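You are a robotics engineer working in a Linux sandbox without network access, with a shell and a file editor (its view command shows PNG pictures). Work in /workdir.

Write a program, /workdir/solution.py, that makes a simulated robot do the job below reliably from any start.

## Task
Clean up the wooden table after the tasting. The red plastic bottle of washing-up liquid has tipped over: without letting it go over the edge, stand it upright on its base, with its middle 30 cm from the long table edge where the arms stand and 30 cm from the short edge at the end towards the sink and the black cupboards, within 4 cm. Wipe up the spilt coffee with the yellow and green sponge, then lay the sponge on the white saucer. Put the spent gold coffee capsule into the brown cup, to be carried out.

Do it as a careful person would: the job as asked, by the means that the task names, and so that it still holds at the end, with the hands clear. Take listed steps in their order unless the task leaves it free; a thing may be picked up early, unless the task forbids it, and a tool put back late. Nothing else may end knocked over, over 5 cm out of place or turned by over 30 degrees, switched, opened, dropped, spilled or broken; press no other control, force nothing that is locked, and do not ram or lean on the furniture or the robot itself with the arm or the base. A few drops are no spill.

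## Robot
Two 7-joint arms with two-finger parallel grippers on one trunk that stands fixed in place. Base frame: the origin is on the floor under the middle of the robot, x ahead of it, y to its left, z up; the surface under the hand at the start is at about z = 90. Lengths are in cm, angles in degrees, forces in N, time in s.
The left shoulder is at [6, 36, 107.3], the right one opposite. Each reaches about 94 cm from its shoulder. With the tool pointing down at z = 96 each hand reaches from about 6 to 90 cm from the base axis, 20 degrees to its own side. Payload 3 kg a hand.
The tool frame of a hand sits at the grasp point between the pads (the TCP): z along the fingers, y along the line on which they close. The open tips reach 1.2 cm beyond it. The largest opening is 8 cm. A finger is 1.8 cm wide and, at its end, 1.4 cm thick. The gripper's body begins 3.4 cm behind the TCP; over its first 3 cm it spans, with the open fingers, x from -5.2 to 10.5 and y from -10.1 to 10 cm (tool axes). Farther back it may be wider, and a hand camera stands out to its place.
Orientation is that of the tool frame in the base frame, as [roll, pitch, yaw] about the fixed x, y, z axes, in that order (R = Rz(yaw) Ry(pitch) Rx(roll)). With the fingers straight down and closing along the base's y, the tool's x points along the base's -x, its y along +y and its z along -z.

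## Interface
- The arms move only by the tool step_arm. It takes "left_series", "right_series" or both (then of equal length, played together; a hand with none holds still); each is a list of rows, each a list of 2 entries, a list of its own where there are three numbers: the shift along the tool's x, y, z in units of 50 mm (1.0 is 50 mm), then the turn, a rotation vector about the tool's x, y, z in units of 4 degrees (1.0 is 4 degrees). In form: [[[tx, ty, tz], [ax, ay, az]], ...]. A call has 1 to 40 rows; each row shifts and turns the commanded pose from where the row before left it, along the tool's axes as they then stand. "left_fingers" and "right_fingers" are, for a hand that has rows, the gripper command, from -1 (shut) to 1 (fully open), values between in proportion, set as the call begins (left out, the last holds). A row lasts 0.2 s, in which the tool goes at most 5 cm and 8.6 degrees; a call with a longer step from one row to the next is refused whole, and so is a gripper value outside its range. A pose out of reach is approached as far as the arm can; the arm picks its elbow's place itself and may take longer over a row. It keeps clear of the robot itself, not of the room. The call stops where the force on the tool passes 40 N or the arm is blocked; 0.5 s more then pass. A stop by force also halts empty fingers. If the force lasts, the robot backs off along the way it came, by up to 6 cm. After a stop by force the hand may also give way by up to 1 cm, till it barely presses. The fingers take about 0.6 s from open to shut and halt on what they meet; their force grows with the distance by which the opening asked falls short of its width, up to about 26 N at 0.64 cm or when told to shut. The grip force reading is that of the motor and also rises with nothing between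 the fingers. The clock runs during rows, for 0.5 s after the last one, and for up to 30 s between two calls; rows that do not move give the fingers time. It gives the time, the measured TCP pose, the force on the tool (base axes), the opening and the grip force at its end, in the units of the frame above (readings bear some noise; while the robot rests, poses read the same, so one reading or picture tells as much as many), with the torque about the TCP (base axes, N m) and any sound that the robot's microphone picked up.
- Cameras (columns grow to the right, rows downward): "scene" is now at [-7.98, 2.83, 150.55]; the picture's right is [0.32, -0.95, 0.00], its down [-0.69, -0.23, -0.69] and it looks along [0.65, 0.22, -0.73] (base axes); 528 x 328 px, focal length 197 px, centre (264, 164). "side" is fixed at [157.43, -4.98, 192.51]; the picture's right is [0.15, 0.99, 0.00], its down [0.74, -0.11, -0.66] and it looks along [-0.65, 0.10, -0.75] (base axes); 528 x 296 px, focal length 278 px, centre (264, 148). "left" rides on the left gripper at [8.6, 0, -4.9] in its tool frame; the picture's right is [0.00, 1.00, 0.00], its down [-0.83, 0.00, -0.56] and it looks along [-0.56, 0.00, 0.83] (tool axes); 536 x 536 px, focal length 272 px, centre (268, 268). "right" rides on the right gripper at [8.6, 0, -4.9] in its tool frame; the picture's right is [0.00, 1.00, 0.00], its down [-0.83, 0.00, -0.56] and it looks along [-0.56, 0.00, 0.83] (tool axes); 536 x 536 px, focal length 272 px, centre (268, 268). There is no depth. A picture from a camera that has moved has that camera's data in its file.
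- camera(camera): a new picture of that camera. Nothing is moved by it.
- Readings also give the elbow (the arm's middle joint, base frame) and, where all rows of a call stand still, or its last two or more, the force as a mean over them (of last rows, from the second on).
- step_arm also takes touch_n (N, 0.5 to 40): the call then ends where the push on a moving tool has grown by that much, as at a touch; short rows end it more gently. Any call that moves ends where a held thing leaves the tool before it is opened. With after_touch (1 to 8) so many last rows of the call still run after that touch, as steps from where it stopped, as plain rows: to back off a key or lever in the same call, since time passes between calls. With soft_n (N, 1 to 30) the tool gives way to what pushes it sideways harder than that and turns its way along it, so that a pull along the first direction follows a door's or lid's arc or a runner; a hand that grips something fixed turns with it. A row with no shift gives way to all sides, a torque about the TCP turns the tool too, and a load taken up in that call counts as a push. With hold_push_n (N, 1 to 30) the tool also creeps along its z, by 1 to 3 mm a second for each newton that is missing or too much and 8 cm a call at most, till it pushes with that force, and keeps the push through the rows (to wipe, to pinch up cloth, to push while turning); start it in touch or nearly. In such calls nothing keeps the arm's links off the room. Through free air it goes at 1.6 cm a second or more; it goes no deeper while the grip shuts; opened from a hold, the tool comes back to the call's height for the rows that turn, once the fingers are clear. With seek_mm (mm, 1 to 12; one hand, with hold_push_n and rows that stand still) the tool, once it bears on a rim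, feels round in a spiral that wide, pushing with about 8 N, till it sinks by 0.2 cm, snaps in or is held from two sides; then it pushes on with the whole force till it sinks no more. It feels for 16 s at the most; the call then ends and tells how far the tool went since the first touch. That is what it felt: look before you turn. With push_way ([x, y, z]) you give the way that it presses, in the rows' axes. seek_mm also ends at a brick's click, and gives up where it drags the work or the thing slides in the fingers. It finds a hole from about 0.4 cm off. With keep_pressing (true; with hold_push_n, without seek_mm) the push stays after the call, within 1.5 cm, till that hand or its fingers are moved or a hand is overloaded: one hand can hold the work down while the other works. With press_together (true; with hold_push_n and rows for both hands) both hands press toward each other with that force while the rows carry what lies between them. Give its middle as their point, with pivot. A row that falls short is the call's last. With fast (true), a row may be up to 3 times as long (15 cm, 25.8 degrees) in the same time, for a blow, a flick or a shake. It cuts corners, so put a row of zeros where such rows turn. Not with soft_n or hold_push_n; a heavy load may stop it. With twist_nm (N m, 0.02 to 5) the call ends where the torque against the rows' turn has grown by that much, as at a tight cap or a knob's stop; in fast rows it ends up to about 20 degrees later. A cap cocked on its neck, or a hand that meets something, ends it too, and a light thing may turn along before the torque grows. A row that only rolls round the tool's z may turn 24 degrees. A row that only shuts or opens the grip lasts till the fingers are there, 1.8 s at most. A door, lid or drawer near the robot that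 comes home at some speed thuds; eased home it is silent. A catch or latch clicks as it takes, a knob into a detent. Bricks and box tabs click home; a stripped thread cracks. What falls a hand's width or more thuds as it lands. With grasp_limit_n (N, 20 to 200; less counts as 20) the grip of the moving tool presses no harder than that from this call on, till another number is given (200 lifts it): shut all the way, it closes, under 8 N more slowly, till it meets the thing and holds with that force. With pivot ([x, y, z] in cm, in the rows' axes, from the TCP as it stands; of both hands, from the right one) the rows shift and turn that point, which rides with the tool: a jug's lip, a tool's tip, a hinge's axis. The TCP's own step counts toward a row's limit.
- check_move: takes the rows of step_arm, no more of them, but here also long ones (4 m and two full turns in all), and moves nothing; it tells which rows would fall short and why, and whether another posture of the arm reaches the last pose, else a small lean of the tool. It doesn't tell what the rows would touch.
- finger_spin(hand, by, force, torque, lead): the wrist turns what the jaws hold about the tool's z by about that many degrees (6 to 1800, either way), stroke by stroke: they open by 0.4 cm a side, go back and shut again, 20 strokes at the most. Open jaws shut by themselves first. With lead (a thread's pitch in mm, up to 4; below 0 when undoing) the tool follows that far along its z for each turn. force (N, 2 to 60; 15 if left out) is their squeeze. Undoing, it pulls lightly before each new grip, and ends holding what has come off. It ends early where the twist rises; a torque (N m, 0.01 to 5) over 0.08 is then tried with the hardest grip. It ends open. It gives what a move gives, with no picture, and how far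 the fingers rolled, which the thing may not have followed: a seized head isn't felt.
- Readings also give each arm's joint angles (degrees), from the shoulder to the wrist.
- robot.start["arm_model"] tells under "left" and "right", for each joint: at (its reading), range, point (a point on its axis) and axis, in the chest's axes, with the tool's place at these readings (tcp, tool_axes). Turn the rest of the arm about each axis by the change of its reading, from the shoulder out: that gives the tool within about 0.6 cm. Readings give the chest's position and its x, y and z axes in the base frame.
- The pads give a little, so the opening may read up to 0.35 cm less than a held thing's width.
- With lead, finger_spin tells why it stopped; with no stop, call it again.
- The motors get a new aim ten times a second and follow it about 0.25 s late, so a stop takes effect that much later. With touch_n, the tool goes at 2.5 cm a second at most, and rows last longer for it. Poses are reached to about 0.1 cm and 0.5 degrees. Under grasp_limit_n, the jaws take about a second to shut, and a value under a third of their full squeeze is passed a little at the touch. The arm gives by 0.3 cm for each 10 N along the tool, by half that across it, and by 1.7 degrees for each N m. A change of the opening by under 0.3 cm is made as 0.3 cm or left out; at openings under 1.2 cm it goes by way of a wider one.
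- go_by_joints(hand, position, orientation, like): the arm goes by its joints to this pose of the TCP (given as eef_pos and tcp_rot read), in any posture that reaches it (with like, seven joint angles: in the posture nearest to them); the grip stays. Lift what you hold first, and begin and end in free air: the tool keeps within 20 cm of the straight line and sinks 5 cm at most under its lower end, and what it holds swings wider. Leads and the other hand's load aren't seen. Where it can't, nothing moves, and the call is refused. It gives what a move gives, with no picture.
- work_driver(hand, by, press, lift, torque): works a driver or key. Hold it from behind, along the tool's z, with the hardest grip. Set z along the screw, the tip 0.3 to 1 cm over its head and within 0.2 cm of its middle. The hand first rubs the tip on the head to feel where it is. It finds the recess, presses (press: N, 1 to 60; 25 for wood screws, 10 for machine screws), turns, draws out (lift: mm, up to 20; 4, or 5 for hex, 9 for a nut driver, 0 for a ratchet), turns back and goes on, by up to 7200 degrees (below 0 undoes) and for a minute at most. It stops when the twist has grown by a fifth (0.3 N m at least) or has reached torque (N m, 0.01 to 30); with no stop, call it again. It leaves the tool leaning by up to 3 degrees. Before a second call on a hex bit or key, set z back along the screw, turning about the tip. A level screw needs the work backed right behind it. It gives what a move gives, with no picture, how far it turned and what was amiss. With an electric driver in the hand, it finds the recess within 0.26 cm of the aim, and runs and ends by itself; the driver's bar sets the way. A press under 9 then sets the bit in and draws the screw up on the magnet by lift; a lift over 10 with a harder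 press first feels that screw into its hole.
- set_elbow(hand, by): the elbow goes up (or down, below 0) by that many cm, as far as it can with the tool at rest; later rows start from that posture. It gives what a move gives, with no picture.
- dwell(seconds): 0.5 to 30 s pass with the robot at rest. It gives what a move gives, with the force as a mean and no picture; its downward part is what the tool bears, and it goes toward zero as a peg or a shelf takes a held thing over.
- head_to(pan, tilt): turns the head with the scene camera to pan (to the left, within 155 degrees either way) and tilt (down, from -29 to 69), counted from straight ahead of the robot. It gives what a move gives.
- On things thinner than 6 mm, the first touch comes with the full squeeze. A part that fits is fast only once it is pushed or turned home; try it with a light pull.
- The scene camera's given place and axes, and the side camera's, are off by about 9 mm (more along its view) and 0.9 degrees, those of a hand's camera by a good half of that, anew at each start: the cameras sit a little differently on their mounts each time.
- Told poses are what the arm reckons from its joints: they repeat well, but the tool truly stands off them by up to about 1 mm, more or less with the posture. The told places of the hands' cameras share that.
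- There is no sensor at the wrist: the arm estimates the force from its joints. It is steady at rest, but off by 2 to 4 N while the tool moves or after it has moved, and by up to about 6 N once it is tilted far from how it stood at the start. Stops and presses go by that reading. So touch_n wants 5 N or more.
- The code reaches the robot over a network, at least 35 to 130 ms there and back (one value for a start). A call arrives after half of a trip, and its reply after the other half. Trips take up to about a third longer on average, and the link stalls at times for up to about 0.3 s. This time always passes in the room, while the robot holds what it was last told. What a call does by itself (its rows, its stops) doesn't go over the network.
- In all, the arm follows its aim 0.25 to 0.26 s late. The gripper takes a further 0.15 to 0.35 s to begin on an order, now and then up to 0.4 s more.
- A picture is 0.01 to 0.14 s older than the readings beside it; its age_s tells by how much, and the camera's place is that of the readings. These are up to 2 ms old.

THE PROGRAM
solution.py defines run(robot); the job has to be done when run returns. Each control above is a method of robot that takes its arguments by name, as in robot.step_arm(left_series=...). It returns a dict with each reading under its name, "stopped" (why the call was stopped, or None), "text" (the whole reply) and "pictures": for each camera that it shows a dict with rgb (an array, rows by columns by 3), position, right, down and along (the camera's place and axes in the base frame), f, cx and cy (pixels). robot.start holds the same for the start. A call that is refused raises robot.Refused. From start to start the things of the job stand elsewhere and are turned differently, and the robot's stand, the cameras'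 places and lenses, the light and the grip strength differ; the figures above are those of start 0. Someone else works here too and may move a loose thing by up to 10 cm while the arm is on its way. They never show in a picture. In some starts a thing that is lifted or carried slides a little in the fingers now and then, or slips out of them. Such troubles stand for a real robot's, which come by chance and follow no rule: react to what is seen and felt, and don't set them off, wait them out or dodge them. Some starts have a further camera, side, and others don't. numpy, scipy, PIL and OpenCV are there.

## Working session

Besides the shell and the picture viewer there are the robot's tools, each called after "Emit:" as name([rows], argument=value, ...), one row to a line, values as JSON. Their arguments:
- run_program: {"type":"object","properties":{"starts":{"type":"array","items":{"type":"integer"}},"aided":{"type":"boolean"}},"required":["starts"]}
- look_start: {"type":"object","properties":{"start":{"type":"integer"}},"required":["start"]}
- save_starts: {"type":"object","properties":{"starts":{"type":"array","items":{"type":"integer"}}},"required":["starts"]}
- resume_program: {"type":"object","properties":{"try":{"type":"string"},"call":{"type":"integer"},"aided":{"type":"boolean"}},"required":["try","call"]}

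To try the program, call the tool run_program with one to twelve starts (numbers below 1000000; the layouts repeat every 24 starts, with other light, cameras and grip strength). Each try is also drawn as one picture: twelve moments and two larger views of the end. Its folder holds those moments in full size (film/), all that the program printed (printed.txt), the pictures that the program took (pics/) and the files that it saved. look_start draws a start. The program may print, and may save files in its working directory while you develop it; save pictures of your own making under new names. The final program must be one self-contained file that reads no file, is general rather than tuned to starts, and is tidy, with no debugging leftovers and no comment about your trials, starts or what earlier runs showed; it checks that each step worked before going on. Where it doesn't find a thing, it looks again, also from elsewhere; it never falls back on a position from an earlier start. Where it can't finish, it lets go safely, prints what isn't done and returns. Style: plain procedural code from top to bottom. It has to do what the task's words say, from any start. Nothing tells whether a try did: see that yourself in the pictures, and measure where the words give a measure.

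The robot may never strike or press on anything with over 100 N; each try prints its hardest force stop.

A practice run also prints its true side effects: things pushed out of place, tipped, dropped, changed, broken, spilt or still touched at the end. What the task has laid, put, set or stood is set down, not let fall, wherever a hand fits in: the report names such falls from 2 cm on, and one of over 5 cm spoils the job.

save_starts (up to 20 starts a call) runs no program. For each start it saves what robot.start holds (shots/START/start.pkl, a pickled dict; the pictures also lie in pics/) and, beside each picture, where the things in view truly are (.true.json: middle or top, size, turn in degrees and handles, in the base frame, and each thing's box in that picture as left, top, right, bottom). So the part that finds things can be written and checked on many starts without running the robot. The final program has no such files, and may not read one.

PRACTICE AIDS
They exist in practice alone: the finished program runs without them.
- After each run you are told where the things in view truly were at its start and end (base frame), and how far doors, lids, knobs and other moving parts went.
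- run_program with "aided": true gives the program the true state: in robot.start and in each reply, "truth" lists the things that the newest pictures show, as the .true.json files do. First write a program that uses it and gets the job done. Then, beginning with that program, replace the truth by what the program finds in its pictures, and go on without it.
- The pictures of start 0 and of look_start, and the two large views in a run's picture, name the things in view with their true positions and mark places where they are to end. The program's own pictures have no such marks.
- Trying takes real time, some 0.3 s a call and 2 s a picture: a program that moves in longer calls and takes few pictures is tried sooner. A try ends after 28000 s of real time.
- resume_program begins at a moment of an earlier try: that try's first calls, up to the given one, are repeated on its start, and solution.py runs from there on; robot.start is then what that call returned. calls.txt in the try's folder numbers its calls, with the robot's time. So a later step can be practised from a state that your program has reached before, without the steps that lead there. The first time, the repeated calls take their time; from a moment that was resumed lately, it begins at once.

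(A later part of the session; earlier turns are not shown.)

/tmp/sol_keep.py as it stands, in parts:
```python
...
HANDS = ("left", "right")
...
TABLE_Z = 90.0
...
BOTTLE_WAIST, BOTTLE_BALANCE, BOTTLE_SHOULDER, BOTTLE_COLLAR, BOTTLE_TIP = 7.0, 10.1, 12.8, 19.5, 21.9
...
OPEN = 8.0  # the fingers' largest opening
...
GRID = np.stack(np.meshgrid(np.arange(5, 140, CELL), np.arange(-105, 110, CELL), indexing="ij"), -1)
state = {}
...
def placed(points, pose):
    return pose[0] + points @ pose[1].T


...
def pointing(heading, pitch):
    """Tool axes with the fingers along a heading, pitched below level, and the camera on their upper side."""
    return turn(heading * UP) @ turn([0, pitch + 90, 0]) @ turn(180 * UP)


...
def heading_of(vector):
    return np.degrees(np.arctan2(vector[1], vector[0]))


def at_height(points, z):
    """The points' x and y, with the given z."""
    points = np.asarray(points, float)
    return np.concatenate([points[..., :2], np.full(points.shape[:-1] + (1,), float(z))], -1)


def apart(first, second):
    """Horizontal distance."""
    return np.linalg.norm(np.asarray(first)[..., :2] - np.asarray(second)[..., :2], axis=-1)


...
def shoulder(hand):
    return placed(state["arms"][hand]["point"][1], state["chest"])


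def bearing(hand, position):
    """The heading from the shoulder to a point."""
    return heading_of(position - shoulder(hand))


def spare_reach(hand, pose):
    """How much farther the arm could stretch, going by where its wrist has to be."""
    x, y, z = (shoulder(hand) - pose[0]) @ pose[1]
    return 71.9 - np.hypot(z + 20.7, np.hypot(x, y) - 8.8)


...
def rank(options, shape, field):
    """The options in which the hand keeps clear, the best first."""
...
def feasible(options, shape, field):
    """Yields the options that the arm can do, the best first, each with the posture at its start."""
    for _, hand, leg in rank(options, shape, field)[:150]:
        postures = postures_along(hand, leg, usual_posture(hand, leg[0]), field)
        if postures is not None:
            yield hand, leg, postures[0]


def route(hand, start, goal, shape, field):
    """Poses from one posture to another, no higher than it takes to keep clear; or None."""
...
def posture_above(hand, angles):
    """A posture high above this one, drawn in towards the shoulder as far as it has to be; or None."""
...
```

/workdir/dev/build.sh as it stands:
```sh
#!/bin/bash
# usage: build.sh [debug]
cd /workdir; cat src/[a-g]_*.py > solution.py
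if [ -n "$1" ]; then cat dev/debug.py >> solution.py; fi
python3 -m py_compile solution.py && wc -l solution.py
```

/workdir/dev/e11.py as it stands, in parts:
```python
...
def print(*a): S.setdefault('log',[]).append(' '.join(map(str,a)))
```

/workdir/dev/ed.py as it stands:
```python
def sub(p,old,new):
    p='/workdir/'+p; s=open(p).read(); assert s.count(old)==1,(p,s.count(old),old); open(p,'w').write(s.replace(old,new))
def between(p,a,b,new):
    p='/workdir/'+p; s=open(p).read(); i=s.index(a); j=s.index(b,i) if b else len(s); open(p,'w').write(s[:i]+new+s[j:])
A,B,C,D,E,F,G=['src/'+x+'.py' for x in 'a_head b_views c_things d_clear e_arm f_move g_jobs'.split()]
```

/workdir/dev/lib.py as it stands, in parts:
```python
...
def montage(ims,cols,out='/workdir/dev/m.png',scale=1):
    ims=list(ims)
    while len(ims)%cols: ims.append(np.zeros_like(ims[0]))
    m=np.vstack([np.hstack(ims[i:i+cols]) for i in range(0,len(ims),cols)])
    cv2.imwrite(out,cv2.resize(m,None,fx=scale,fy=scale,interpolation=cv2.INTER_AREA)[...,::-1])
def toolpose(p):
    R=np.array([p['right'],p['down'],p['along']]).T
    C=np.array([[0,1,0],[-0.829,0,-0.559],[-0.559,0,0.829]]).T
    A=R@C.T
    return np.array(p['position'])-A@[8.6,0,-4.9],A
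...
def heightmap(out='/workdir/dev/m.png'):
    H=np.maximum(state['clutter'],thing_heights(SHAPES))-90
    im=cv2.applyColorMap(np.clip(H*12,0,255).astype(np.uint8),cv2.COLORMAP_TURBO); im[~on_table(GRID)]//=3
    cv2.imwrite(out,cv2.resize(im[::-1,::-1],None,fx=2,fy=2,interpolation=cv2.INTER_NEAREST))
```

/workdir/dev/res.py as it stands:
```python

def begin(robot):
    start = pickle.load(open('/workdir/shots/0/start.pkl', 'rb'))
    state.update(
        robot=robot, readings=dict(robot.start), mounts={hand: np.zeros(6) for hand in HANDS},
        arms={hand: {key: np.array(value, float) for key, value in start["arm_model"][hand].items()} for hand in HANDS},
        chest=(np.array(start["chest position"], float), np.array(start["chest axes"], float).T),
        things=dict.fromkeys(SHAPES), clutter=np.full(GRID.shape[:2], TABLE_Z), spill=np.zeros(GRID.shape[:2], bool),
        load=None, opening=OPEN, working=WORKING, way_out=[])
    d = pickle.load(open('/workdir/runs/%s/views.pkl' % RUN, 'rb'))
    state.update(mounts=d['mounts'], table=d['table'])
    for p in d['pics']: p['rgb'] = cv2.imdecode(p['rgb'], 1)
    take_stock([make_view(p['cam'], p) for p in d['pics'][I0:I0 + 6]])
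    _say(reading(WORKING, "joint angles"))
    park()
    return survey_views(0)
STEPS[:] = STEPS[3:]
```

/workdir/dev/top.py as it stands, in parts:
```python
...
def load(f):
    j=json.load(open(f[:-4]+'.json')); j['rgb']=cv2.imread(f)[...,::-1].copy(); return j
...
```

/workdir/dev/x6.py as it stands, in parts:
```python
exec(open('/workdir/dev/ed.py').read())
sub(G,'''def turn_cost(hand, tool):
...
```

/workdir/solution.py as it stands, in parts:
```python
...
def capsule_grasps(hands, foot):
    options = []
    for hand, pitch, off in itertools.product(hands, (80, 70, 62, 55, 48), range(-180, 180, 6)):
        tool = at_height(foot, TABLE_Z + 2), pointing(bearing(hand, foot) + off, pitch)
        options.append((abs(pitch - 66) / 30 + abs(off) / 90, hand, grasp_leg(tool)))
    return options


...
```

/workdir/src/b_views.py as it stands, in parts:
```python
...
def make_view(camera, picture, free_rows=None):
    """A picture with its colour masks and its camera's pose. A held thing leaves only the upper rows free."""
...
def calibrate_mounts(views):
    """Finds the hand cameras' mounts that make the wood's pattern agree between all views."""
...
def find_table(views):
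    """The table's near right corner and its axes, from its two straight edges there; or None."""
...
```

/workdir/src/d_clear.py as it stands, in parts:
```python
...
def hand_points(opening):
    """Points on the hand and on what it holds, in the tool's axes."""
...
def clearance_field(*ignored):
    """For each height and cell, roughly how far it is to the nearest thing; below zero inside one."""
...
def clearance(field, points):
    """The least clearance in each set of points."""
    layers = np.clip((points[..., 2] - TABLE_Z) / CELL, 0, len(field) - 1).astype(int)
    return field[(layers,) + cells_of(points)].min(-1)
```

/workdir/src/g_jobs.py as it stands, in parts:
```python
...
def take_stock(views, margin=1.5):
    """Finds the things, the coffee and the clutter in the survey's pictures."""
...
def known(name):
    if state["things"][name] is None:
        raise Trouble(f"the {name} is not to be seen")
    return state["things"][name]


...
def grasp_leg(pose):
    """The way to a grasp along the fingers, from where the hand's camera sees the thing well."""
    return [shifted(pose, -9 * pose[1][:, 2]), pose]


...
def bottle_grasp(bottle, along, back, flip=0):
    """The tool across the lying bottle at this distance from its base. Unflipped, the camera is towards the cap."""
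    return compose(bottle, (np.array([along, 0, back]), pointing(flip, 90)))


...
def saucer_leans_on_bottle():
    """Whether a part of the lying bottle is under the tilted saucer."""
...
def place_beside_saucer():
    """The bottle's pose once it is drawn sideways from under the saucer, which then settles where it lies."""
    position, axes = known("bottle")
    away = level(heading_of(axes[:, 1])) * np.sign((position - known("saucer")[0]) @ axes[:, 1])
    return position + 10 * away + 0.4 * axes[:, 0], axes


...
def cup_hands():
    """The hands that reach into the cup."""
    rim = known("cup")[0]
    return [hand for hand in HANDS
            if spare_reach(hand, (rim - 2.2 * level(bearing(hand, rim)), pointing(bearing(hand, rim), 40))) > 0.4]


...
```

View /workdir/dev/m.png

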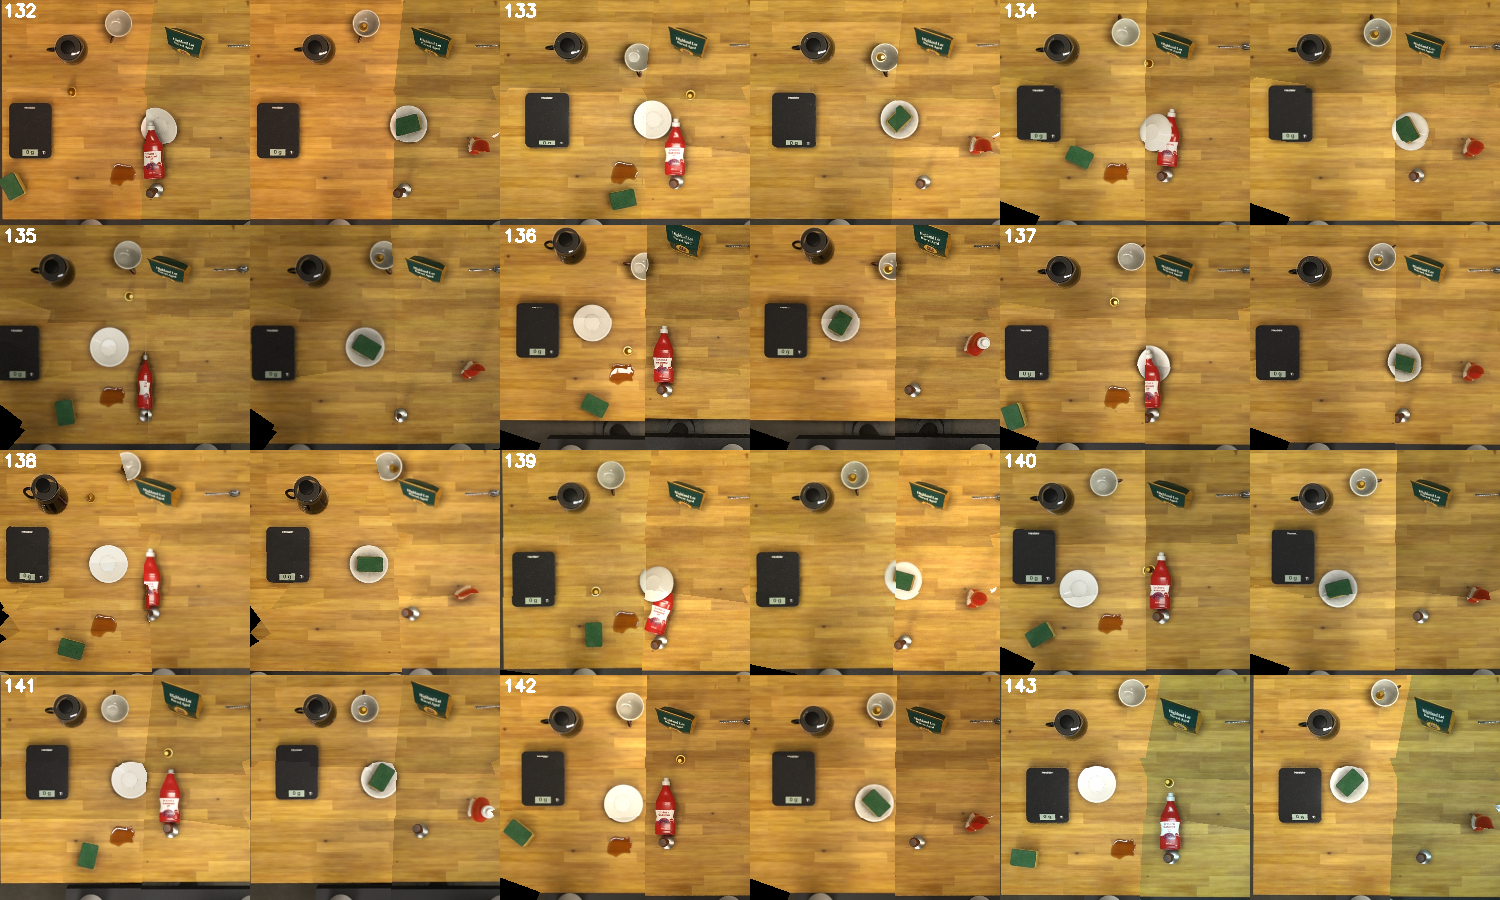

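Emit:
run_program(starts=[144,145,146,147,148,149,150,151,152,153,154,155])

```text
start 144: the program ran to its end; ended at 273 s after 129 calls; force stops 0; side effects: none; picture: runs/043_start144/film.png
truly, at the start (base frame, cm): washing-up liquid middle [49.9, 13.1, 92.5], turned -91.0 degrees; tasting table top [70.0, 22.5, 90.0], turned -90.0 degrees; sponge middle [29.1, 53.3, 91.6]; saucer middle [77.1, 35.9, 91.0], turned -175.0 degrees; coffee capsule middle [63.7, 10.3, 91.3], turned 37.0 degrees; coffee cup middle [98.1, 22.7, 92.9], turned 102.0 degrees; kitchen scale tare button middle [51.4, 57.5, 91.9], slid to -0.0 (shut 0.0, open 0.2); tamper middle [35.9, 13.0, 94.1], turned -90.0 degrees
truly, at the end (base frame, cm): washing-up liquid middle [50.0, -7.6, 101.2], turned -1.0 degrees; tasting table top [70.0, 22.5, 90.0], turned -90.0 degrees; sponge middle [77.3, 36.2, 92.7]; saucer middle [77.1, 35.9, 91.0], turned -175.0 degrees; coffee capsule middle [97.5, 24.1, 92.0], turned 31.0 degrees; coffee cup middle [98.1, 22.7, 92.9], turned 102.0 degrees; kitchen scale tare button middle [51.4, 57.5, 91.9], slid to -0.0 (shut 0.0, open 0.2)
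truly, parts that move: kitchen scale tare button slides from 0 (shut) to 2 (open) mm: -0 at the start, -0 to -0 on the way, -0 at the end
All done.

start 145: the program ran to its end; ended at 272 s after 132 calls; force stops 0; side effects: none; picture: runs/043_start145/film.png
truly, at the start (base frame, cm): washing-up liquid middle [45.9, 6.8, 92.5], turned -91.0 degrees; tasting table top [70.0, 12.4, 90.0], turned -90.0 degrees; sponge middle [29.7, 57.1, 91.6]; saucer middle [55.2, 33.2, 91.0], turned -118.0 degrees; coffee capsule middle [62.1, 15.3, 91.3], turned -116.0 degrees; coffee cup middle [96.0, 21.3, 92.9], turned -142.0 degrees; kitchen scale tare button middle [47.4, 51.2, 91.9], slid to -0.0 (shut 0.0, open 0.2); kitchen scale middle [56.0, 56.7, 90.9], turned -90.0 degrees; tamper middle [31.9, 6.7, 94.1], turned -90.0 degrees
truly, at the end (base frame, cm): washing-up liquid middle [50.3, -16.4, 101.2], turned -13.0 degrees; tasting table top [70.0, 12.4, 90.0], turned -90.0 degrees; sponge middle [55.1, 32.9, 92.7]; saucer middle [55.2, 33.2, 91.0], turned -118.0 degrees; coffee capsule middle [95.4, 20.5, 92.0], turned -109.0 degrees; coffee cup middle [96.0, 21.3, 92.9], turned -142.0 degrees; kitchen scale tare button middle [47.4, 51.2, 91.9], slid to -0.0 (shut 0.0, open 0.2)
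truly, parts that move: kitchen scale tare button slides from 0 (shut) to 2 (open) mm: -0 at the start, -0 to -0 on the way, -0 at the end
All done.

start 146: the program ran to its end; ended at 503 s after 286 calls; force stops 0; side effects: none; picture: runs/043_start146/film.png
truly, at the start (base frame, cm): washing-up liquid middle [50.9, 2.0, 92.5], turned -91.0 degrees; tasting table top [75.0, 7.5, 90.0], turned -90.0 degrees; sponge middle [34.9, 53.4, 91.6]; saucer middle [65.4, 18.9, 91.0], turned 83.0 degrees; coffee capsule middle [95.7, 21.8, 91.3], turned -72.0 degrees; coffee cup middle [91.2, 7.3, 92.9], turned -164.0 degrees; kitchen scale tare button middle [52.4, 46.4, 91.9], slid to -0.0 (shut 0.0, open 0.2); tamper middle [36.9, 1.9, 94.1], turned -90.0 degrees; kitchen scale middle [61.0, 51.9, 90.9], turned -90.0 degrees
truly, at the end (base frame, cm): washing-up liquid middle [54.6, -22.8, 101.2], turned -17.0 degrees; tasting table top [75.0, 7.5, 90.0], turned -90.0 degrees; sponge middle [65.4, 18.7, 92.7]; saucer middle [65.4, 18.9, 91.0], turned 83.0 degrees; coffee capsule middle [89.9, 6.9, 92.0], turned -113.0 degrees; coffee cup middle [91.2, 7.3, 92.9], turned -164.0 degrees
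truly, parts that move: kitchen scale tare button slides from 0 (shut) to 2 (open) mm: -0 at the start, -0 to -0 on the way, -0 at the end
Looking again: the capsule is no longer where it was.
Looking again: there is no room to take hold of the capsule.
Looking again: there is no room to take hold of the capsule.
Looking again: there is no room to take hold of the capsule.
Looking again: there is no room to take hold of the capsule.
Looking again: there is no room to take hold of the capsule.
Looking again: there is no room to take hold of the capsule.
Looking again: the left hand did not arrive (stopped in row 20 (left hand): the force on the tool changed by as much as was asked; the commanded pose now lies on the row's line, as far along as the tool got).
Looking again: there is no room to take hold of the capsule.
Looking again: there is no room to take hold of the capsule.
All done.

start 147: the program ran to its end; ended at 341 s after 171 calls; force stops 0; side effects: saucer was pushed out of place; picture: runs/043_start147/film.png
truly, at the start (base frame, cm): washing-up liquid middle [52.8, 17.9, 92.5], turned -115.0 degrees; tasting table top [70.0, 32.5, 90.0], turned -90.0 degrees; sponge middle [24.9, 66.3, 91.6]; saucer middle [57.3, 22.9, 93.5], turned -3.0 degrees; coffee capsule middle [77.0, 21.8, 91.3], turned 127.0 degrees; coffee cup middle [100.6, 32.5, 92.9], turned 179.0 degrees; tamper middle [34.6, 23.0, 94.1], turned -90.0 degrees; kitchen scale tare button middle [50.0, 67.5, 91.9], slid to -0.0 (shut 0.0, open 0.2)
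truly, at the end (base frame, cm): 
truly, parts that move: kitchen scale tare button slides from 0 (shut) to 2 (open) mm: -0 at the start, -0 to -0 on the way, -0 at the end
Looking again: there is no room to take hold of the bottle.
All done.

start 148: the program ran to its end; ended at 267 s after 129 calls; force stops 0; side effects: none; picture: runs/043_start148/film.png
truly, at the start (base frame, cm): washing-up liquid middle [55.2, 3.1, 92.5], turned -91.0 degrees; tasting table top [70.0, 12.4, 90.0], turned -90.0 degrees; sponge middle [42.7, 41.2, 91.6]; saucer middle [62.8, 22.6, 91.0], turned -54.0 degrees; coffee capsule middle [71.4, 39.4, 91.3], turned -38.0 degrees; coffee cup middle [91.0, 17.8, 92.9], turned 123.0 degrees; tamper middle [41.2, 3.0, 94.1], turned -90.0 degrees; kitchen scale tare button middle [56.7, 47.5, 91.9], slid to -0.0 (shut 0.0, open 0.2); kitchen scale middle [65.3, 53.0, 90.9], turned -90.0 degrees
truly, at the end (base frame, cm): washing-up liquid middle [49.8, -18.3, 101.2], turned -11.0 degrees; tasting table top [70.0, 12.4, 90.0], turned -90.0 degrees; sponge middle [62.6, 22.5, 92.7]; saucer middle [62.8, 22.6, 91.0], turned -54.0 degrees; coffee capsule middle [90.3, 19.0, 92.0], turned -118.0 degrees; coffee cup middle [91.0, 17.8, 92.9], turned 123.0 degrees
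truly, parts that move: kitchen scale tare button slides from 0 (shut) to 2 (open) mm: -0 at the start, -0 to -0 on the way, -0 at the end
All done.

start 149: the program ran to its end; ended at 439 s after 210 calls; force stops 0; side effects: none; picture: runs/043_start149/film.png
truly, at the start (base frame, cm): washing-up liquid middle [55.5, -36.9, 92.5], turned -91.0 degrees; tasting table top [70.0, -27.5, 90.0], turned -90.0 degrees; sponge middle [25.1, -3.8, 91.6]; saucer middle [65.9, -12.4, 91.0], turned -109.0 degrees; coffee capsule middle [83.9, -15.6, 91.3], turned -117.0 degrees; coffee cup middle [99.4, -19.4, 92.9], turned 156.0 degrees; tamper middle [41.5, -37.0, 94.1], turned -90.0 degrees; kitchen scale tare button middle [57.0, 7.5, 91.9], slid to -0.0 (shut 0.0, open 0.2)
truly, at the end (base frame, cm): washing-up liquid middle [50.0, -58.0, 101.2], turned -58.0 degrees; tasting table top [70.0, -27.5, 90.0], turned -90.0 degrees; sponge middle [65.9, -12.7, 92.7]; saucer middle [65.9, -12.5, 91.0], turned -109.0 degrees; coffee capsule middle [99.1, -18.8, 92.0], turned -121.0 degrees; coffee cup middle [99.4, -19.4, 92.9], turned 156.0 degrees; tamper middle [41.5, -37.0, 94.1], turned -90.0 degrees
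truly, parts that move: kitchen scale tare button slides from 0 (shut) to 2 (open) mm: -0 at the start, -0 to -0 on the way, -0 at the end
Looking again: the bottle is not in the hand.
Looking again: the bottle is no longer where it was.
All done.

start 150: the program ran to its end; ended at 388 s after 186 calls; force stops 0; side effects: none; picture: runs/043_start150/film.png
truly, at the start (base frame, cm): washing-up liquid middle [58.9, -7.1, 92.5], turned -90.0 degrees; tasting table top [70.0, 2.5, 90.0], turned -90.0 degrees; sponge middle [44.1, 38.5, 91.6]; saucer middle [56.2, 10.0, 91.0], turned -79.0 degrees; coffee capsule middle [75.7, -49.9, 91.3], turned 47.0 degrees; coffee cup middle [94.2, 6.8, 92.9], turned -108.0 degrees; tamper middle [42.8, -7.0, 94.1], turned -90.0 degrees; kitchen scale tare button middle [58.2, 37.5, 91.9], slid to -0.0 (shut 0.0, open 0.2)
truly, at the end (base frame, cm): washing-up liquid middle [50.0, -28.0, 101.2], turned -22.0 degrees; tasting table top [70.0, 2.5, 90.0], turned -90.0 degrees; sponge middle [56.2, 9.8, 92.7]; saucer middle [56.2, 10.0, 91.0], turned -79.0 degrees; coffee capsule middle [93.5, 5.8, 92.0], turned 71.0 degrees; coffee cup middle [94.2, 6.9, 92.9], turned -108.0 degrees
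truly, parts that move: kitchen scale tare button slides from 0 (shut) to 2 (open) mm: -0 at the start, -0 to -0 on the way, -0 at the end
Looking again: the capsule is not in the hand.
All done.

start 151: the program ran to its end; ended at 324 s after 162 calls; force stops 0; side effects: none; picture: runs/043_start151/film.png
truly, at the start (base frame, cm): washing-up liquid middle [49.7, -16.9, 92.5], turned -91.0 degrees; tasting table top [70.0, -7.5, 90.0], turned -90.0 degrees; sponge middle [24.7, 34.6, 91.6]; saucer middle [64.9, 10.8, 91.0], turned 91.0 degrees; coffee capsule middle [75.8, 6.9, 91.3], turned 84.0 degrees; coffee cup middle [91.5, -4.1, 92.9], turned 22.0 degrees; kitchen scale tare button middle [51.2, 27.5, 91.9], slid to -0.0 (shut 0.0, open 0.2); coffee bag middle [89.2, -23.1, 99.2], turned -109.0 degrees; tamper middle [35.7, -17.0, 94.1], turned -90.0 degrees; kitchen scale middle [59.8, 33.0, 90.9], turned -90.0 degrees
truly, at the end (base frame, cm): washing-up liquid middle [50.2, -37.6, 101.2], turned -31.0 degrees; tasting table top [70.0, -7.5, 90.0], turned -90.0 degrees; sponge middle [64.7, 10.9, 92.7]; saucer middle [64.9, 10.8, 91.0], turned 91.0 degrees; coffee capsule middle [93.2, -3.6, 92.0], turned 95.0 degrees; coffee cup middle [91.5, -4.1, 92.9], turned 22.0 degrees
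truly, parts that move: kitchen scale tare button slides from 0 (shut) to 2 (open) mm: -0 at the start, -0 to -0 on the way, -0 at the end
Looking again: the bottle is not in the hand.
All done.

start 152: the program ran to its end; ended at 277 s after 129 calls; force stops 0; side effects: none; picture: runs/043_start152/film.png
truly, at the start (base frame, cm): washing-up liquid middle [50.9, 1.6, 92.5], turned -91.0 degrees; tasting table top [75.0, 7.5, 90.0], turned -90.0 degrees; sponge middle [47.9, 36.2, 91.6]; saucer middle [74.5, 29.6, 91.0], turned 167.0 degrees; coffee capsule middle [68.9, 6.0, 91.3], turned 120.0 degrees; coffee cup middle [95.2, 22.0, 92.9], turned 175.0 degrees; kitchen scale tare button middle [52.4, 46.0, 91.9], slid to -0.0 (shut 0.0, open 0.2); tamper middle [36.9, 1.5, 94.1], turned -90.0 degrees; kitchen scale middle [61.0, 51.5, 90.9], turned -90.0 degrees; server lid middle [93.3, 38.3, 101.7], turned -86.0 degrees
truly, at the end (base frame, cm): washing-up liquid middle [54.7, -22.9, 101.2], turned -17.0 degrees; tasting table top [75.0, 7.5, 90.0], turned -90.0 degrees; sponge middle [74.7, 29.5, 92.7]; saucer middle [74.5, 29.6, 91.0], turned 167.0 degrees; coffee capsule middle [94.5, 22.4, 92.0], turned 179.0 degrees; coffee cup middle [95.2, 22.0, 92.9], turned 175.0 degrees
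truly, parts that move: kitchen scale tare button slides from 0 (shut) to 2 (open) mm: -0 at the start, -0 to -0 on the way, -0 at the end
All done.

start 153: the program ran to its end; ended at 419 s after 202 calls; force stops 0; side effects: none; picture: runs/043_start153/film.png
truly, at the start (base frame, cm): washing-up liquid middle [48.9, 3.1, 92.5], turned -91.0 degrees; tasting table top [70.0, 12.4, 90.0], turned -90.0 degrees; sponge middle [38.7, 56.2, 91.6]; saucer middle [60.6, 16.6, 91.0], turned 15.0 degrees; coffee capsule middle [76.7, 39.6, 91.3], turned 177.0 degrees; coffee cup middle [99.5, 21.3, 92.9], turned -128.0 degrees; tamper middle [34.9, 3.0, 94.1], turned -90.0 degrees; kitchen scale tare button middle [50.4, 47.5, 91.9], slid to -0.0 (shut 0.0, open 0.2)
truly, at the end (base frame, cm): washing-up liquid middle [49.9, -17.9, 101.2], turned -2.0 degrees; tasting table top [70.0, 12.4, 90.0], turned -90.0 degrees; sponge middle [60.8, 16.3, 92.7]; saucer middle [60.7, 16.5, 91.0], turned 15.0 degrees; coffee capsule middle [98.0, 20.4, 92.0], turned 100.0 degrees; coffee cup middle [99.5, 21.3, 92.9], turned -128.0 degrees; kitchen scale tare button middle [50.4, 47.5, 91.9], slid to -0.0 (shut 0.0, open 0.2)
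truly, parts that move: kitchen scale tare button slides from 0 (shut) to 2 (open) mm: -0 at the start, -0 to -0 on the way, -0 at the end
Looking again: the bottle is not in the hand.
Looking again: the bottle is not in the hand.
All done.

start 154: the program ran to its end; ended at 331 s after 156 calls; force stops 0; side effects: none; picture: runs/043_start154/film.png
truly, at the start (base frame, cm): washing-up liquid middle [53.6, 3.1, 92.5], turned -91.0 degrees; tasting table top [70.0, 12.4, 90.0], turned -90.0 degrees; sponge middle [39.3, 36.6, 91.6]; saucer middle [59.9, 32.9, 91.0], turned 111.0 degrees; coffee capsule middle [78.4, 22.7, 91.3], turned 15.0 degrees; coffee cup middle [99.0, 15.6, 92.9], turned -157.0 degrees; tamper middle [39.6, 3.0, 94.1], turned -90.0 degrees; kitchen scale tare button middle [55.1, 47.5, 91.9], slid to -0.0 (shut 0.0, open 0.2); coffee bag middle [89.2, -3.1, 99.2], turned -109.0 degrees; kitchen scale middle [63.7, 53.0, 90.9], turned -90.0 degrees
truly, at the end (base frame, cm): washing-up liquid middle [49.8, -17.6, 101.2], turned -10.0 degrees; tasting table top [70.0, 12.4, 90.0], turned -90.0 degrees; sponge middle [60.0, 32.6, 92.7]; saucer middle [59.9, 32.9, 91.0], turned 111.0 degrees; coffee capsule middle [98.3, 14.8, 92.0], turned 8.0 degrees; coffee cup middle [99.0, 15.6, 92.9], turned -157.0 degrees
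truly, parts that move: kitchen scale tare button slides from 0 (shut) to 2 (open) mm: -0 at the start, -0 to -0 on the way, -0 at the end
Looking again: the capsule is not in the hand.
All done.

start 155: the program ran to its end; ended at 401 s after 190 calls; force stops 0; side effects: none; picture: runs/043_start155/film.png
truly, at the start (base frame, cm): washing-up liquid middle [57.3, 0.2, 92.5], turned -106.0 degrees; tasting table top [80.0, 7.4, 90.0], turned -90.0 degrees; sponge middle [44.0, 61.5, 91.6]; saucer middle [68.7, 8.3, 91.0], turned 156.0 degrees; coffee capsule middle [89.5, -7.4, 91.3], turned 61.0 degrees; coffee cup middle [96.8, 9.2, 92.9], turned -157.0 degrees; tamper middle [42.0, 1.2, 94.1], turned -90.0 degrees
truly, at the end (base frame, cm): washing-up liquid middle [59.8, -22.8, 101.2], turned -19.0 degrees; tasting table top [80.0, 7.4, 90.0], turned -90.0 degrees; sponge middle [68.7, 7.9, 92.7]; saucer middle [68.7, 8.2, 91.0], turned 155.0 degrees; coffee capsule middle [96.4, 8.6, 92.0], turned 166.0 degrees; coffee cup middle [96.8, 9.2, 92.9], turned -157.0 degrees
truly, parts that move: kitchen scale tare button slides from 0 (shut) to 2 (open) mm: -0 at the start, -0 to -0 on the way, -0 at the end
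Looking again: the capsule is not in the hand.
All done.
```

```bash
cd /workdir && cat > dev/pics.py <<'EOF'
# helpers to replay an unaided run from its pics folder
exec(open('/workdir/dev/lib.py').read())
import json,os
def loadpics(run):
    out=[]
    for f in sorted(glob.glob('/workdir/runs/%s/pics/*.png'%run)):
        n,cam=os.path.basename(f)[:-4].split('_')
        j=json.load(open(f[:-4]+'.json')); j.update(rgb=cv2.imread(f)[...,::-1].copy(),cam=cam,n=int(n)); out.append(j)
    return out
def boot(run):
    P=loadpics(run); ST=pickle.load(open('/workdir/shots/0/start.pkl','rb'))
    state.update(arms={h:{k:np.array(v,float) for k,v in ST["arm_model"][h].items()} for h in HANDS},chest=(np.array(ST['chest position']),np.eye(3)),working=None,way_out=[],opening=8,load=None,
        mounts={h:np.zeros(6) for h in HANDS},spill=np.zeros(GRID.shape[:2],bool))
    first=[make_view(p['cam'],p) for p in P if p['n']==0 and p['cam'] in HANDS]; P=[p for p in P if p['n']>0]
    V=[make_view(p['cam'],p) for p in P[:6]]; state['table']=find_table(V); calibrate_mounts(first+V); state['table']=find_table(V); take_stock(V)
    S=[]; i=0
    while i<len(P):
        j=i
        while j<len(P) and toolpose(P[j])[0][2]>132 and j-i<6: j+=1
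        if j==i: S.append(P[i]); i+=1
        else: S.append(P[i:j]); i=j
    return S
def stock(s,margin=1.5): take_stock([make_view(p['cam'],p) for p in s],margin)
EOF
cat > dev/t33.py <<'EOF'
exec(open('/workdir/dev/pics.py').read())
S=boot('043_start146'); ims=[]
for k,s in enumerate(S):
    if isinstance(s,list):
        stock(s); c=state['things']['capsule']; print(k,s[0]['n'],len(s),None if c is None else (c[0],apart(c[0],shoulder('left'))), cup_hands())
    else:
        p,R=toolpose(s); print(k,s['n'],s['cam'],p,'pitch %.0f head %.0f'%(np.degrees(np.arctan2(-R[2,2],R[2,0])),heading_of(R[:,0]+R[:,2])))
        if s['n']>110: ims.append(s['rgb'])
montage(ims[:5],5,scale=0.5)
EOF
python3 dev/t33.py
```

```text
0 4 6 (array([95.56, 21.71, 90.  ]), np.float64(90.69555486571699)) ['left', 'right']
1 24 right [ 46.65   2.19 101.37] pitch 90 head -1
2 34 right [50.86  2.01 95.47] pitch 90 head -1
3 41 right [ 53.96 -12.52  95.45] pitch 90 head 94
4 45 right [ 54.65 -22.71 102.4 ] pitch 0 head 75
5 56 6 (array([95.55, 21.66, 90.  ]), np.float64(90.69158384183528)) ['left', 'right']
6 76 left [ 35.16  53.03 101.29] pitch 90 head 55
7 93 left [31.49 14.67 98.96] pitch 58 head 15
8 96 left [63.48 15.57 97.96] pitch 90 head 59
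9 107 6 (array([95.55, 21.64, 90.  ]), np.float64(90.6895346833638)) ['left', 'right']
10 126 left [89.58 21.83 98.8 ] pitch 48 head -3
11 130 6 (array([95.99, 26.62, 90.  ]), np.float64(90.477452158974)) ['left', 'right']
12 146 6 (array([96.03, 26.49, 90.  ]), np.float64(90.5324376215209)) ['left', 'right']
13 162 6 (array([96.02, 26.61, 90.  ]), np.float64(90.51050218696408)) ['left', 'right']
14 177 6 (array([95.99, 26.63, 90.  ]), np.float64(90.47122414989052)) ['left', 'right']
15 192 6 (array([96.02, 26.55, 90.  ]), np.float64(90.51677240539972)) ['left', 'right']
16 207 6 (array([96.  , 26.58, 90.  ]), np.float64(90.49062005101578)) ['left', 'right']
17 222 6 (array([95.95, 26.64, 90.  ]), np.float64(90.43803731342747)) ['left', 'right']
18 239 left [90.62 24.14 98.69] pitch 48 head 24
19 250 6 (array([96.06, 26.49, 90.  ]), np.float64(90.55652727129318)) ['left', 'right']
20 264 6 (array([95.97, 26.59, 90.  ]), np.float64(90.45817894767264)) ['left', 'right']
21 279 6 (array([95.96, 26.64, 90.  ]), np.float64(90.44972557151185)) ['left', 'right']
22 296 left [90.49 24.2  98.68] pitch 48 head 24
23 304 left [ 85.02   8.59 100.23] pitch 60 head -19
24 307 left [89.9   6.96 94.89] pitch 60 head -19
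25 316 6 None ['left', 'right']
```

View /workdir/dev/m.png

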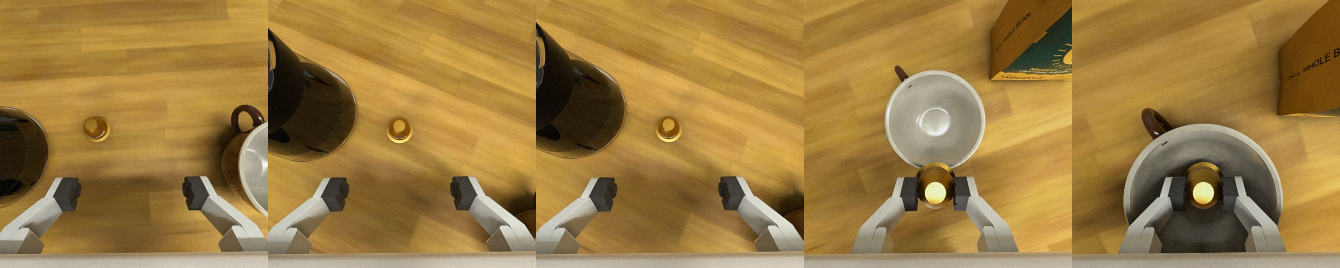

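View /workdir/runs/043_start147/film.png

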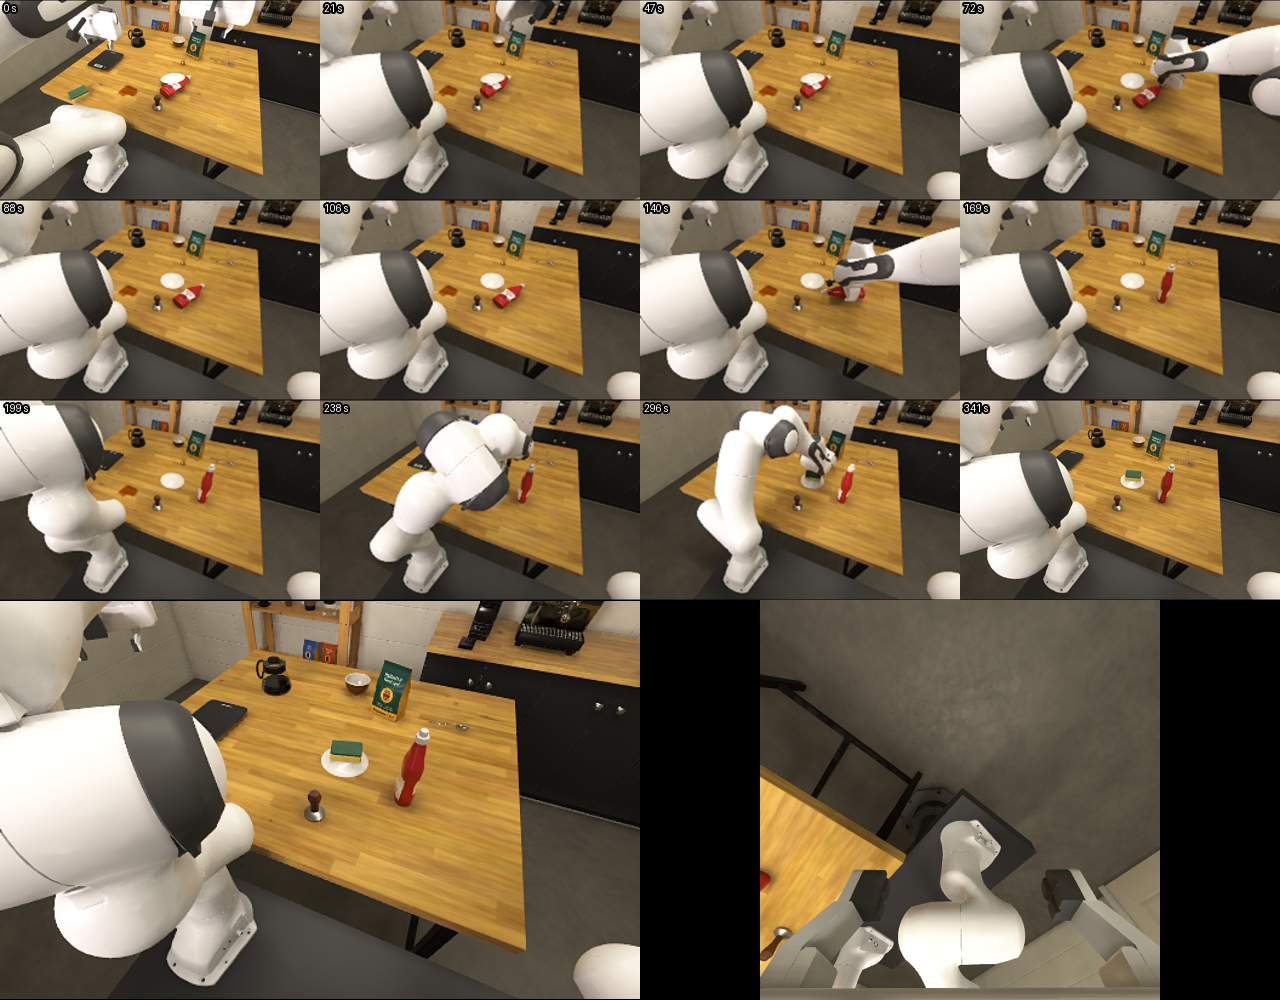

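```bash
cd /workdir && cat > dev/t34.py <<'EOF'
exec(open('/workdir/dev/pics.py').read())
S=boot('043_start146')
def opts(foot,pitches):
    o=[]
    for (pitch,z),off in itertools.product(pitches,range(-180,180,6)):
        tool=at_height(foot,TABLE_Z+z),pointing(bearing('left',foot)+off,pitch)
        o.append((abs(pitch-66)/30+abs(off)/90,'left',grasp_leg(tool)))
    return o
for k in (11,12,13):
  for m in (1.5,0):
    stock(S[k],m); foot=known('capsule')[0]; F=clearance_field('capsule'); sh=hand_points(5.6); out=[]
    for pz in ((55,2),(48,2),(42,2.1),(37,2.4)):
        fe=list(feasible(opts(foot,[pz]),sh,F)); r=[]
        for h,leg,a in fe:
            ab=posture_above(h,a); path=ab is not None and route(h,ab,a,hand_points(OPEN),F)
            r.append('%d:%.1f/%.1f%s'%(heading_of(leg[1][1][:,2])-bearing(h,foot),min(clearance(F,placed(sh,p)) for p in leg),spare_reach(h,leg[1]),'' if path else 'X'))
        out.append('p%d '%pz[0]+' '.join(r))
    print(k,m,' | '.join(out))
stock(S[11]); heightmap()
S=boot('043_start147'); print('147')
for k in (0,1):
    stock(S[k]); print(state['things']['bottle'][0],state['things']['saucer'][0],state['things']['saucer'][1][:,2],saucer_leans_on_bottle())
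    place=place_beside_saucer()
    for along, opening, back in ((BOTTLE_WAIST, OPEN, 0.1), (BOTTLE_TIP, 3.2, 0.4)):
        options = []
        for hand, flip in itertools.product(HANDS, (0, 180)):
            first, last = [bottle_grasp(pose, along, back, flip) for pose in (known("bottle"), place)]
            options.append((flip / 360 + (hand == "left") / 2, hand, grasp_leg(first) + [last]))
        print(along,[(round(float(o[0]),1),o[1]) for o in rank(options, hand_points(opening), clearance_field("bottle"))])
EOF
python3 dev/t34.py
```

```text
11 1.5 p55  | p48  | p42  | p37 
11 0 p55  | p48 29:-0.8/0.3 | p42 35:-0.4/0.5 29:-0.8/1.1 | p37 35:0.2/1.0 29:-0.4/1.6
12 1.5 p55  | p48  | p42  | p37 
12 0 p55  | p48  | p42 36:-0.2/0.4 | p37 36:-0.2/0.9 30:-0.8/1.5
13 1.5 p55  | p48  | p42  | p37 
13 0 p55  | p48  | p42 36:-0.4/0.4 | p37 36:0.2/1.0 30:-0.8/1.6
147
[55.54 16.34 92.55] [57.04 22.6  92.7 ] [0.22 0.26 0.94] True
7.0 []
21.9 []
[42.54 22.74 92.56] [57.03 22.54 92.66] [0.21 0.25 0.94] True
7.0 []
21.9 [(2.1, 'right'), (2.6, 'left'), (2.6, 'right'), (3.1, 'left')]
```

```bash
cd /workdir && cat > dev/e1.py <<'EOF'
exec(open('/workdir/dev/ed.py').read())
sub(G,'''    for hand, pitch, off in itertools.product(hands, (80, 70, 62, 55, 48), range(-180, 180, 6)):
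        tool = at_height(foot, TABLE_Z + 2), pointing(bearing(hand, foot) + off, pitch)
''','''    for hand, pitch, off in itertools.product(hands, (80, 70, 62, 55, 48, 42, 37), range(-180, 180, 6)):
        height = 2.0 if pitch > 40 else 2.4  # the hand's body has to stay off the table
        tool = at_height(foot, TABLE_Z + height), pointing(bearing(hand, foot) + off, pitch)
''')
EOF
python3 dev/e1.py; cat > dev/mkpkl.py <<'EOF'
exec(open('/workdir/dev/pics.py').read())
S=boot(sys.argv[1]); pics=[dict(p,rgb=cv2.imencode('.png',p['rgb'])[1]) for p in S[int(sys.argv[2])]]
pickle.dump({'pics':pics,'mounts':state['mounts'],'table':state['table']},open('/workdir/runs/%s/views.pkl'%sys.argv[1],'wb'))
EOF
python3 dev/mkpkl.py 043_start146 11; grep -n camera runs/043_start146/calls.txt | sed -n '24,27p'; sed -n '100,112p' runs/043_start146/calls.txt; bash dev/build.sh debug; cat dev/res.py | sed 's/^STEPS.*/STEPS[:] = [STEPS[0], STEPS[3]]/' >> solution.py; echo 'RUN,I0,WORKING="043_start146",0,"left"' >> solution.py
```

```text
92:92 195.9 s camera
94:94 198.1 s camera
99:99 210.0 s camera
103:103 219.9 s camera
100 215.0 s step_arm
101 217.8 s go_by_joints
102 219.8 s go_by_joints
103 219.9 s camera
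104 221.6 s go_by_joints
105 221.6 s camera
106 224.5 s go_by_joints
107 224.6 s camera
108 227.6 s go_by_joints
109 230.3 s go_by_joints
110 230.3 s camera
111 231.8 s go_by_joints
112 231.9 s camera
1560 solution.py
```

Emit:
resume_program(try="043_start146", call=101, aided=true)

```text
start 146: the program ran to its end; ended at 326 s after 63 calls; force stops 0; side effects: none; picture: runs/044_start146/film.png
truly, at the start (base frame, cm): washing-up liquid middle [50.9, 2.0, 92.5], turned -91.0 degrees; tasting table top [75.0, 7.5, 90.0], turned -90.0 degrees; sponge middle [34.9, 53.4, 91.6]; saucer middle [65.4, 18.9, 91.0], turned 83.0 degrees; coffee capsule middle [95.7, 21.8, 91.3], turned -72.0 degrees; coffee cup middle [91.2, 7.3, 92.9], turned -164.0 degrees; kitchen scale tare button middle [52.4, 46.4, 91.9], slid to -0.0 (shut 0.0, open 0.2); tamper middle [36.9, 1.9, 94.1], turned -90.0 degrees; kitchen scale middle [61.0, 51.9, 90.9], turned -90.0 degrees
truly, at the end (base frame, cm): washing-up liquid middle [54.6, -22.8, 101.2], turned -17.0 degrees; tasting table top [75.0, 7.5, 90.0], turned -90.0 degrees; sponge middle [65.1, 18.7, 92.7]; saucer middle [65.4, 18.9, 91.0], turned 83.0 degrees; coffee capsule middle [89.6, 7.0, 92.0], turned -120.0 degrees; coffee cup middle [91.2, 7.3, 92.9], turned -164.0 degrees
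truly, parts that move: kitchen scale tare button slides from 0 (shut) to 2 (open) mm: -0 at the start, -0 to -0 on the way, -0 at the end
Looking again: there is no room to take hold of the capsule.
All done.
clock 326 calls 63
```

```bash
cd /workdir && grep -E '^[0-9]+ t.* step|  ! |look_closer 0|check_move [^o]|T coffee (caps|serv)' runs/044_start146/log.txt | cut -c1-170 | uniq
```

```text
      T coffee capsule [96.2, 26.8, 91.3] yaw -71.0 tilt 0
32 t268 step series=22 l [89.8 22.9 97.9] p37 h30 w8.0 g0.1 F[ 2.4 -0.8  1.8]  
  < look_closer 0.1s capsule [96.3 26.8 90. ] shift [0.29, 0.12, 0.0]
34 t270 step series=5 fingers=0.4 grasp=200 l [89.8 22.9 97.9] p37 h30 w5.6 g0.1 F[ 2.4 -0.7  1.9]  
35 t275 step series=20 touch=7 l [96.2 26.8 92.5] p37 h30 w5.6 g0.1 F[ 2.4 -0.7  1.9]  
36 t279 step series=5 fingers=-1.0 grasp=20 l [96.3 26.7 92.5] p37 h30 w2.5 g18.4 F[ 2.1 -1.4  2.9]  
37 t280 step series=4 l [96.3 26.7 94.7] p37 h30 w2.5 g18.0 F[ 2.6 -1.4  2.6]  
39 t286 step series=22 l [ 85.4   8.2 100. ] p53 h-19 w2.5 g17.3 F[0.  0.8 2.6]  
  < look_closer 0.0s cup [90.1  6.8 95.9] shift [0.2, 0.02, 0.0]
41 t287 step series=4 l [ 90.4   6.9 100. ] p53 h-19 w2.5 g18.1 F[-1.3 -0.9  3.1]  
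42 t291 step series=14 touch=6 l [90.2  6.7 95.1] p53 h-20 w2.5 g18.1 F[-1.   0.3  3.1]  
  < look_closer 0.0s cup [90.1  6.9 95.9] shift [0.06, 0.03, 0.0]
44 t292 step series=5 fingers=-0.13 grasp=200 l [90.2  6.7 95.1] p53 h-20 w3.5 g0.0 F[-1.   0.3  3.1]  
45 t294 step series=5 l [90.2  6.7 99.9] p53 h-19 w3.5 g0.1 F[-1.   0.1  1.4]  
46 t295 step series=2 l [ 85.7   8.3 100.1] p53 h-19 w3.5 g0.0 F[-0.6  0.   2.3]  
47 t300 step series=21 l [ 81.9   9.8 127.9] p53 h-19 w3.5 g0.2 F[0.  1.  2.2]  
48 t302 step series=5 fingers=1.0 grasp=200 l [ 81.9   9.8 128. ] p53 h-19 w8.0 g0.1 F[-0.8  0.5  1.2]  
      T coffee capsule [89.6, 7.0, 92.0] yaw -120.0 tilt 0
```

```bash
cd /workdir && bash dev/build.sh && cp solution.py dev/solution_045.py && grep -cE 'DEBUG|pickle|truth|open\(' solution.py
```

```text
1486 solution.py
0
```

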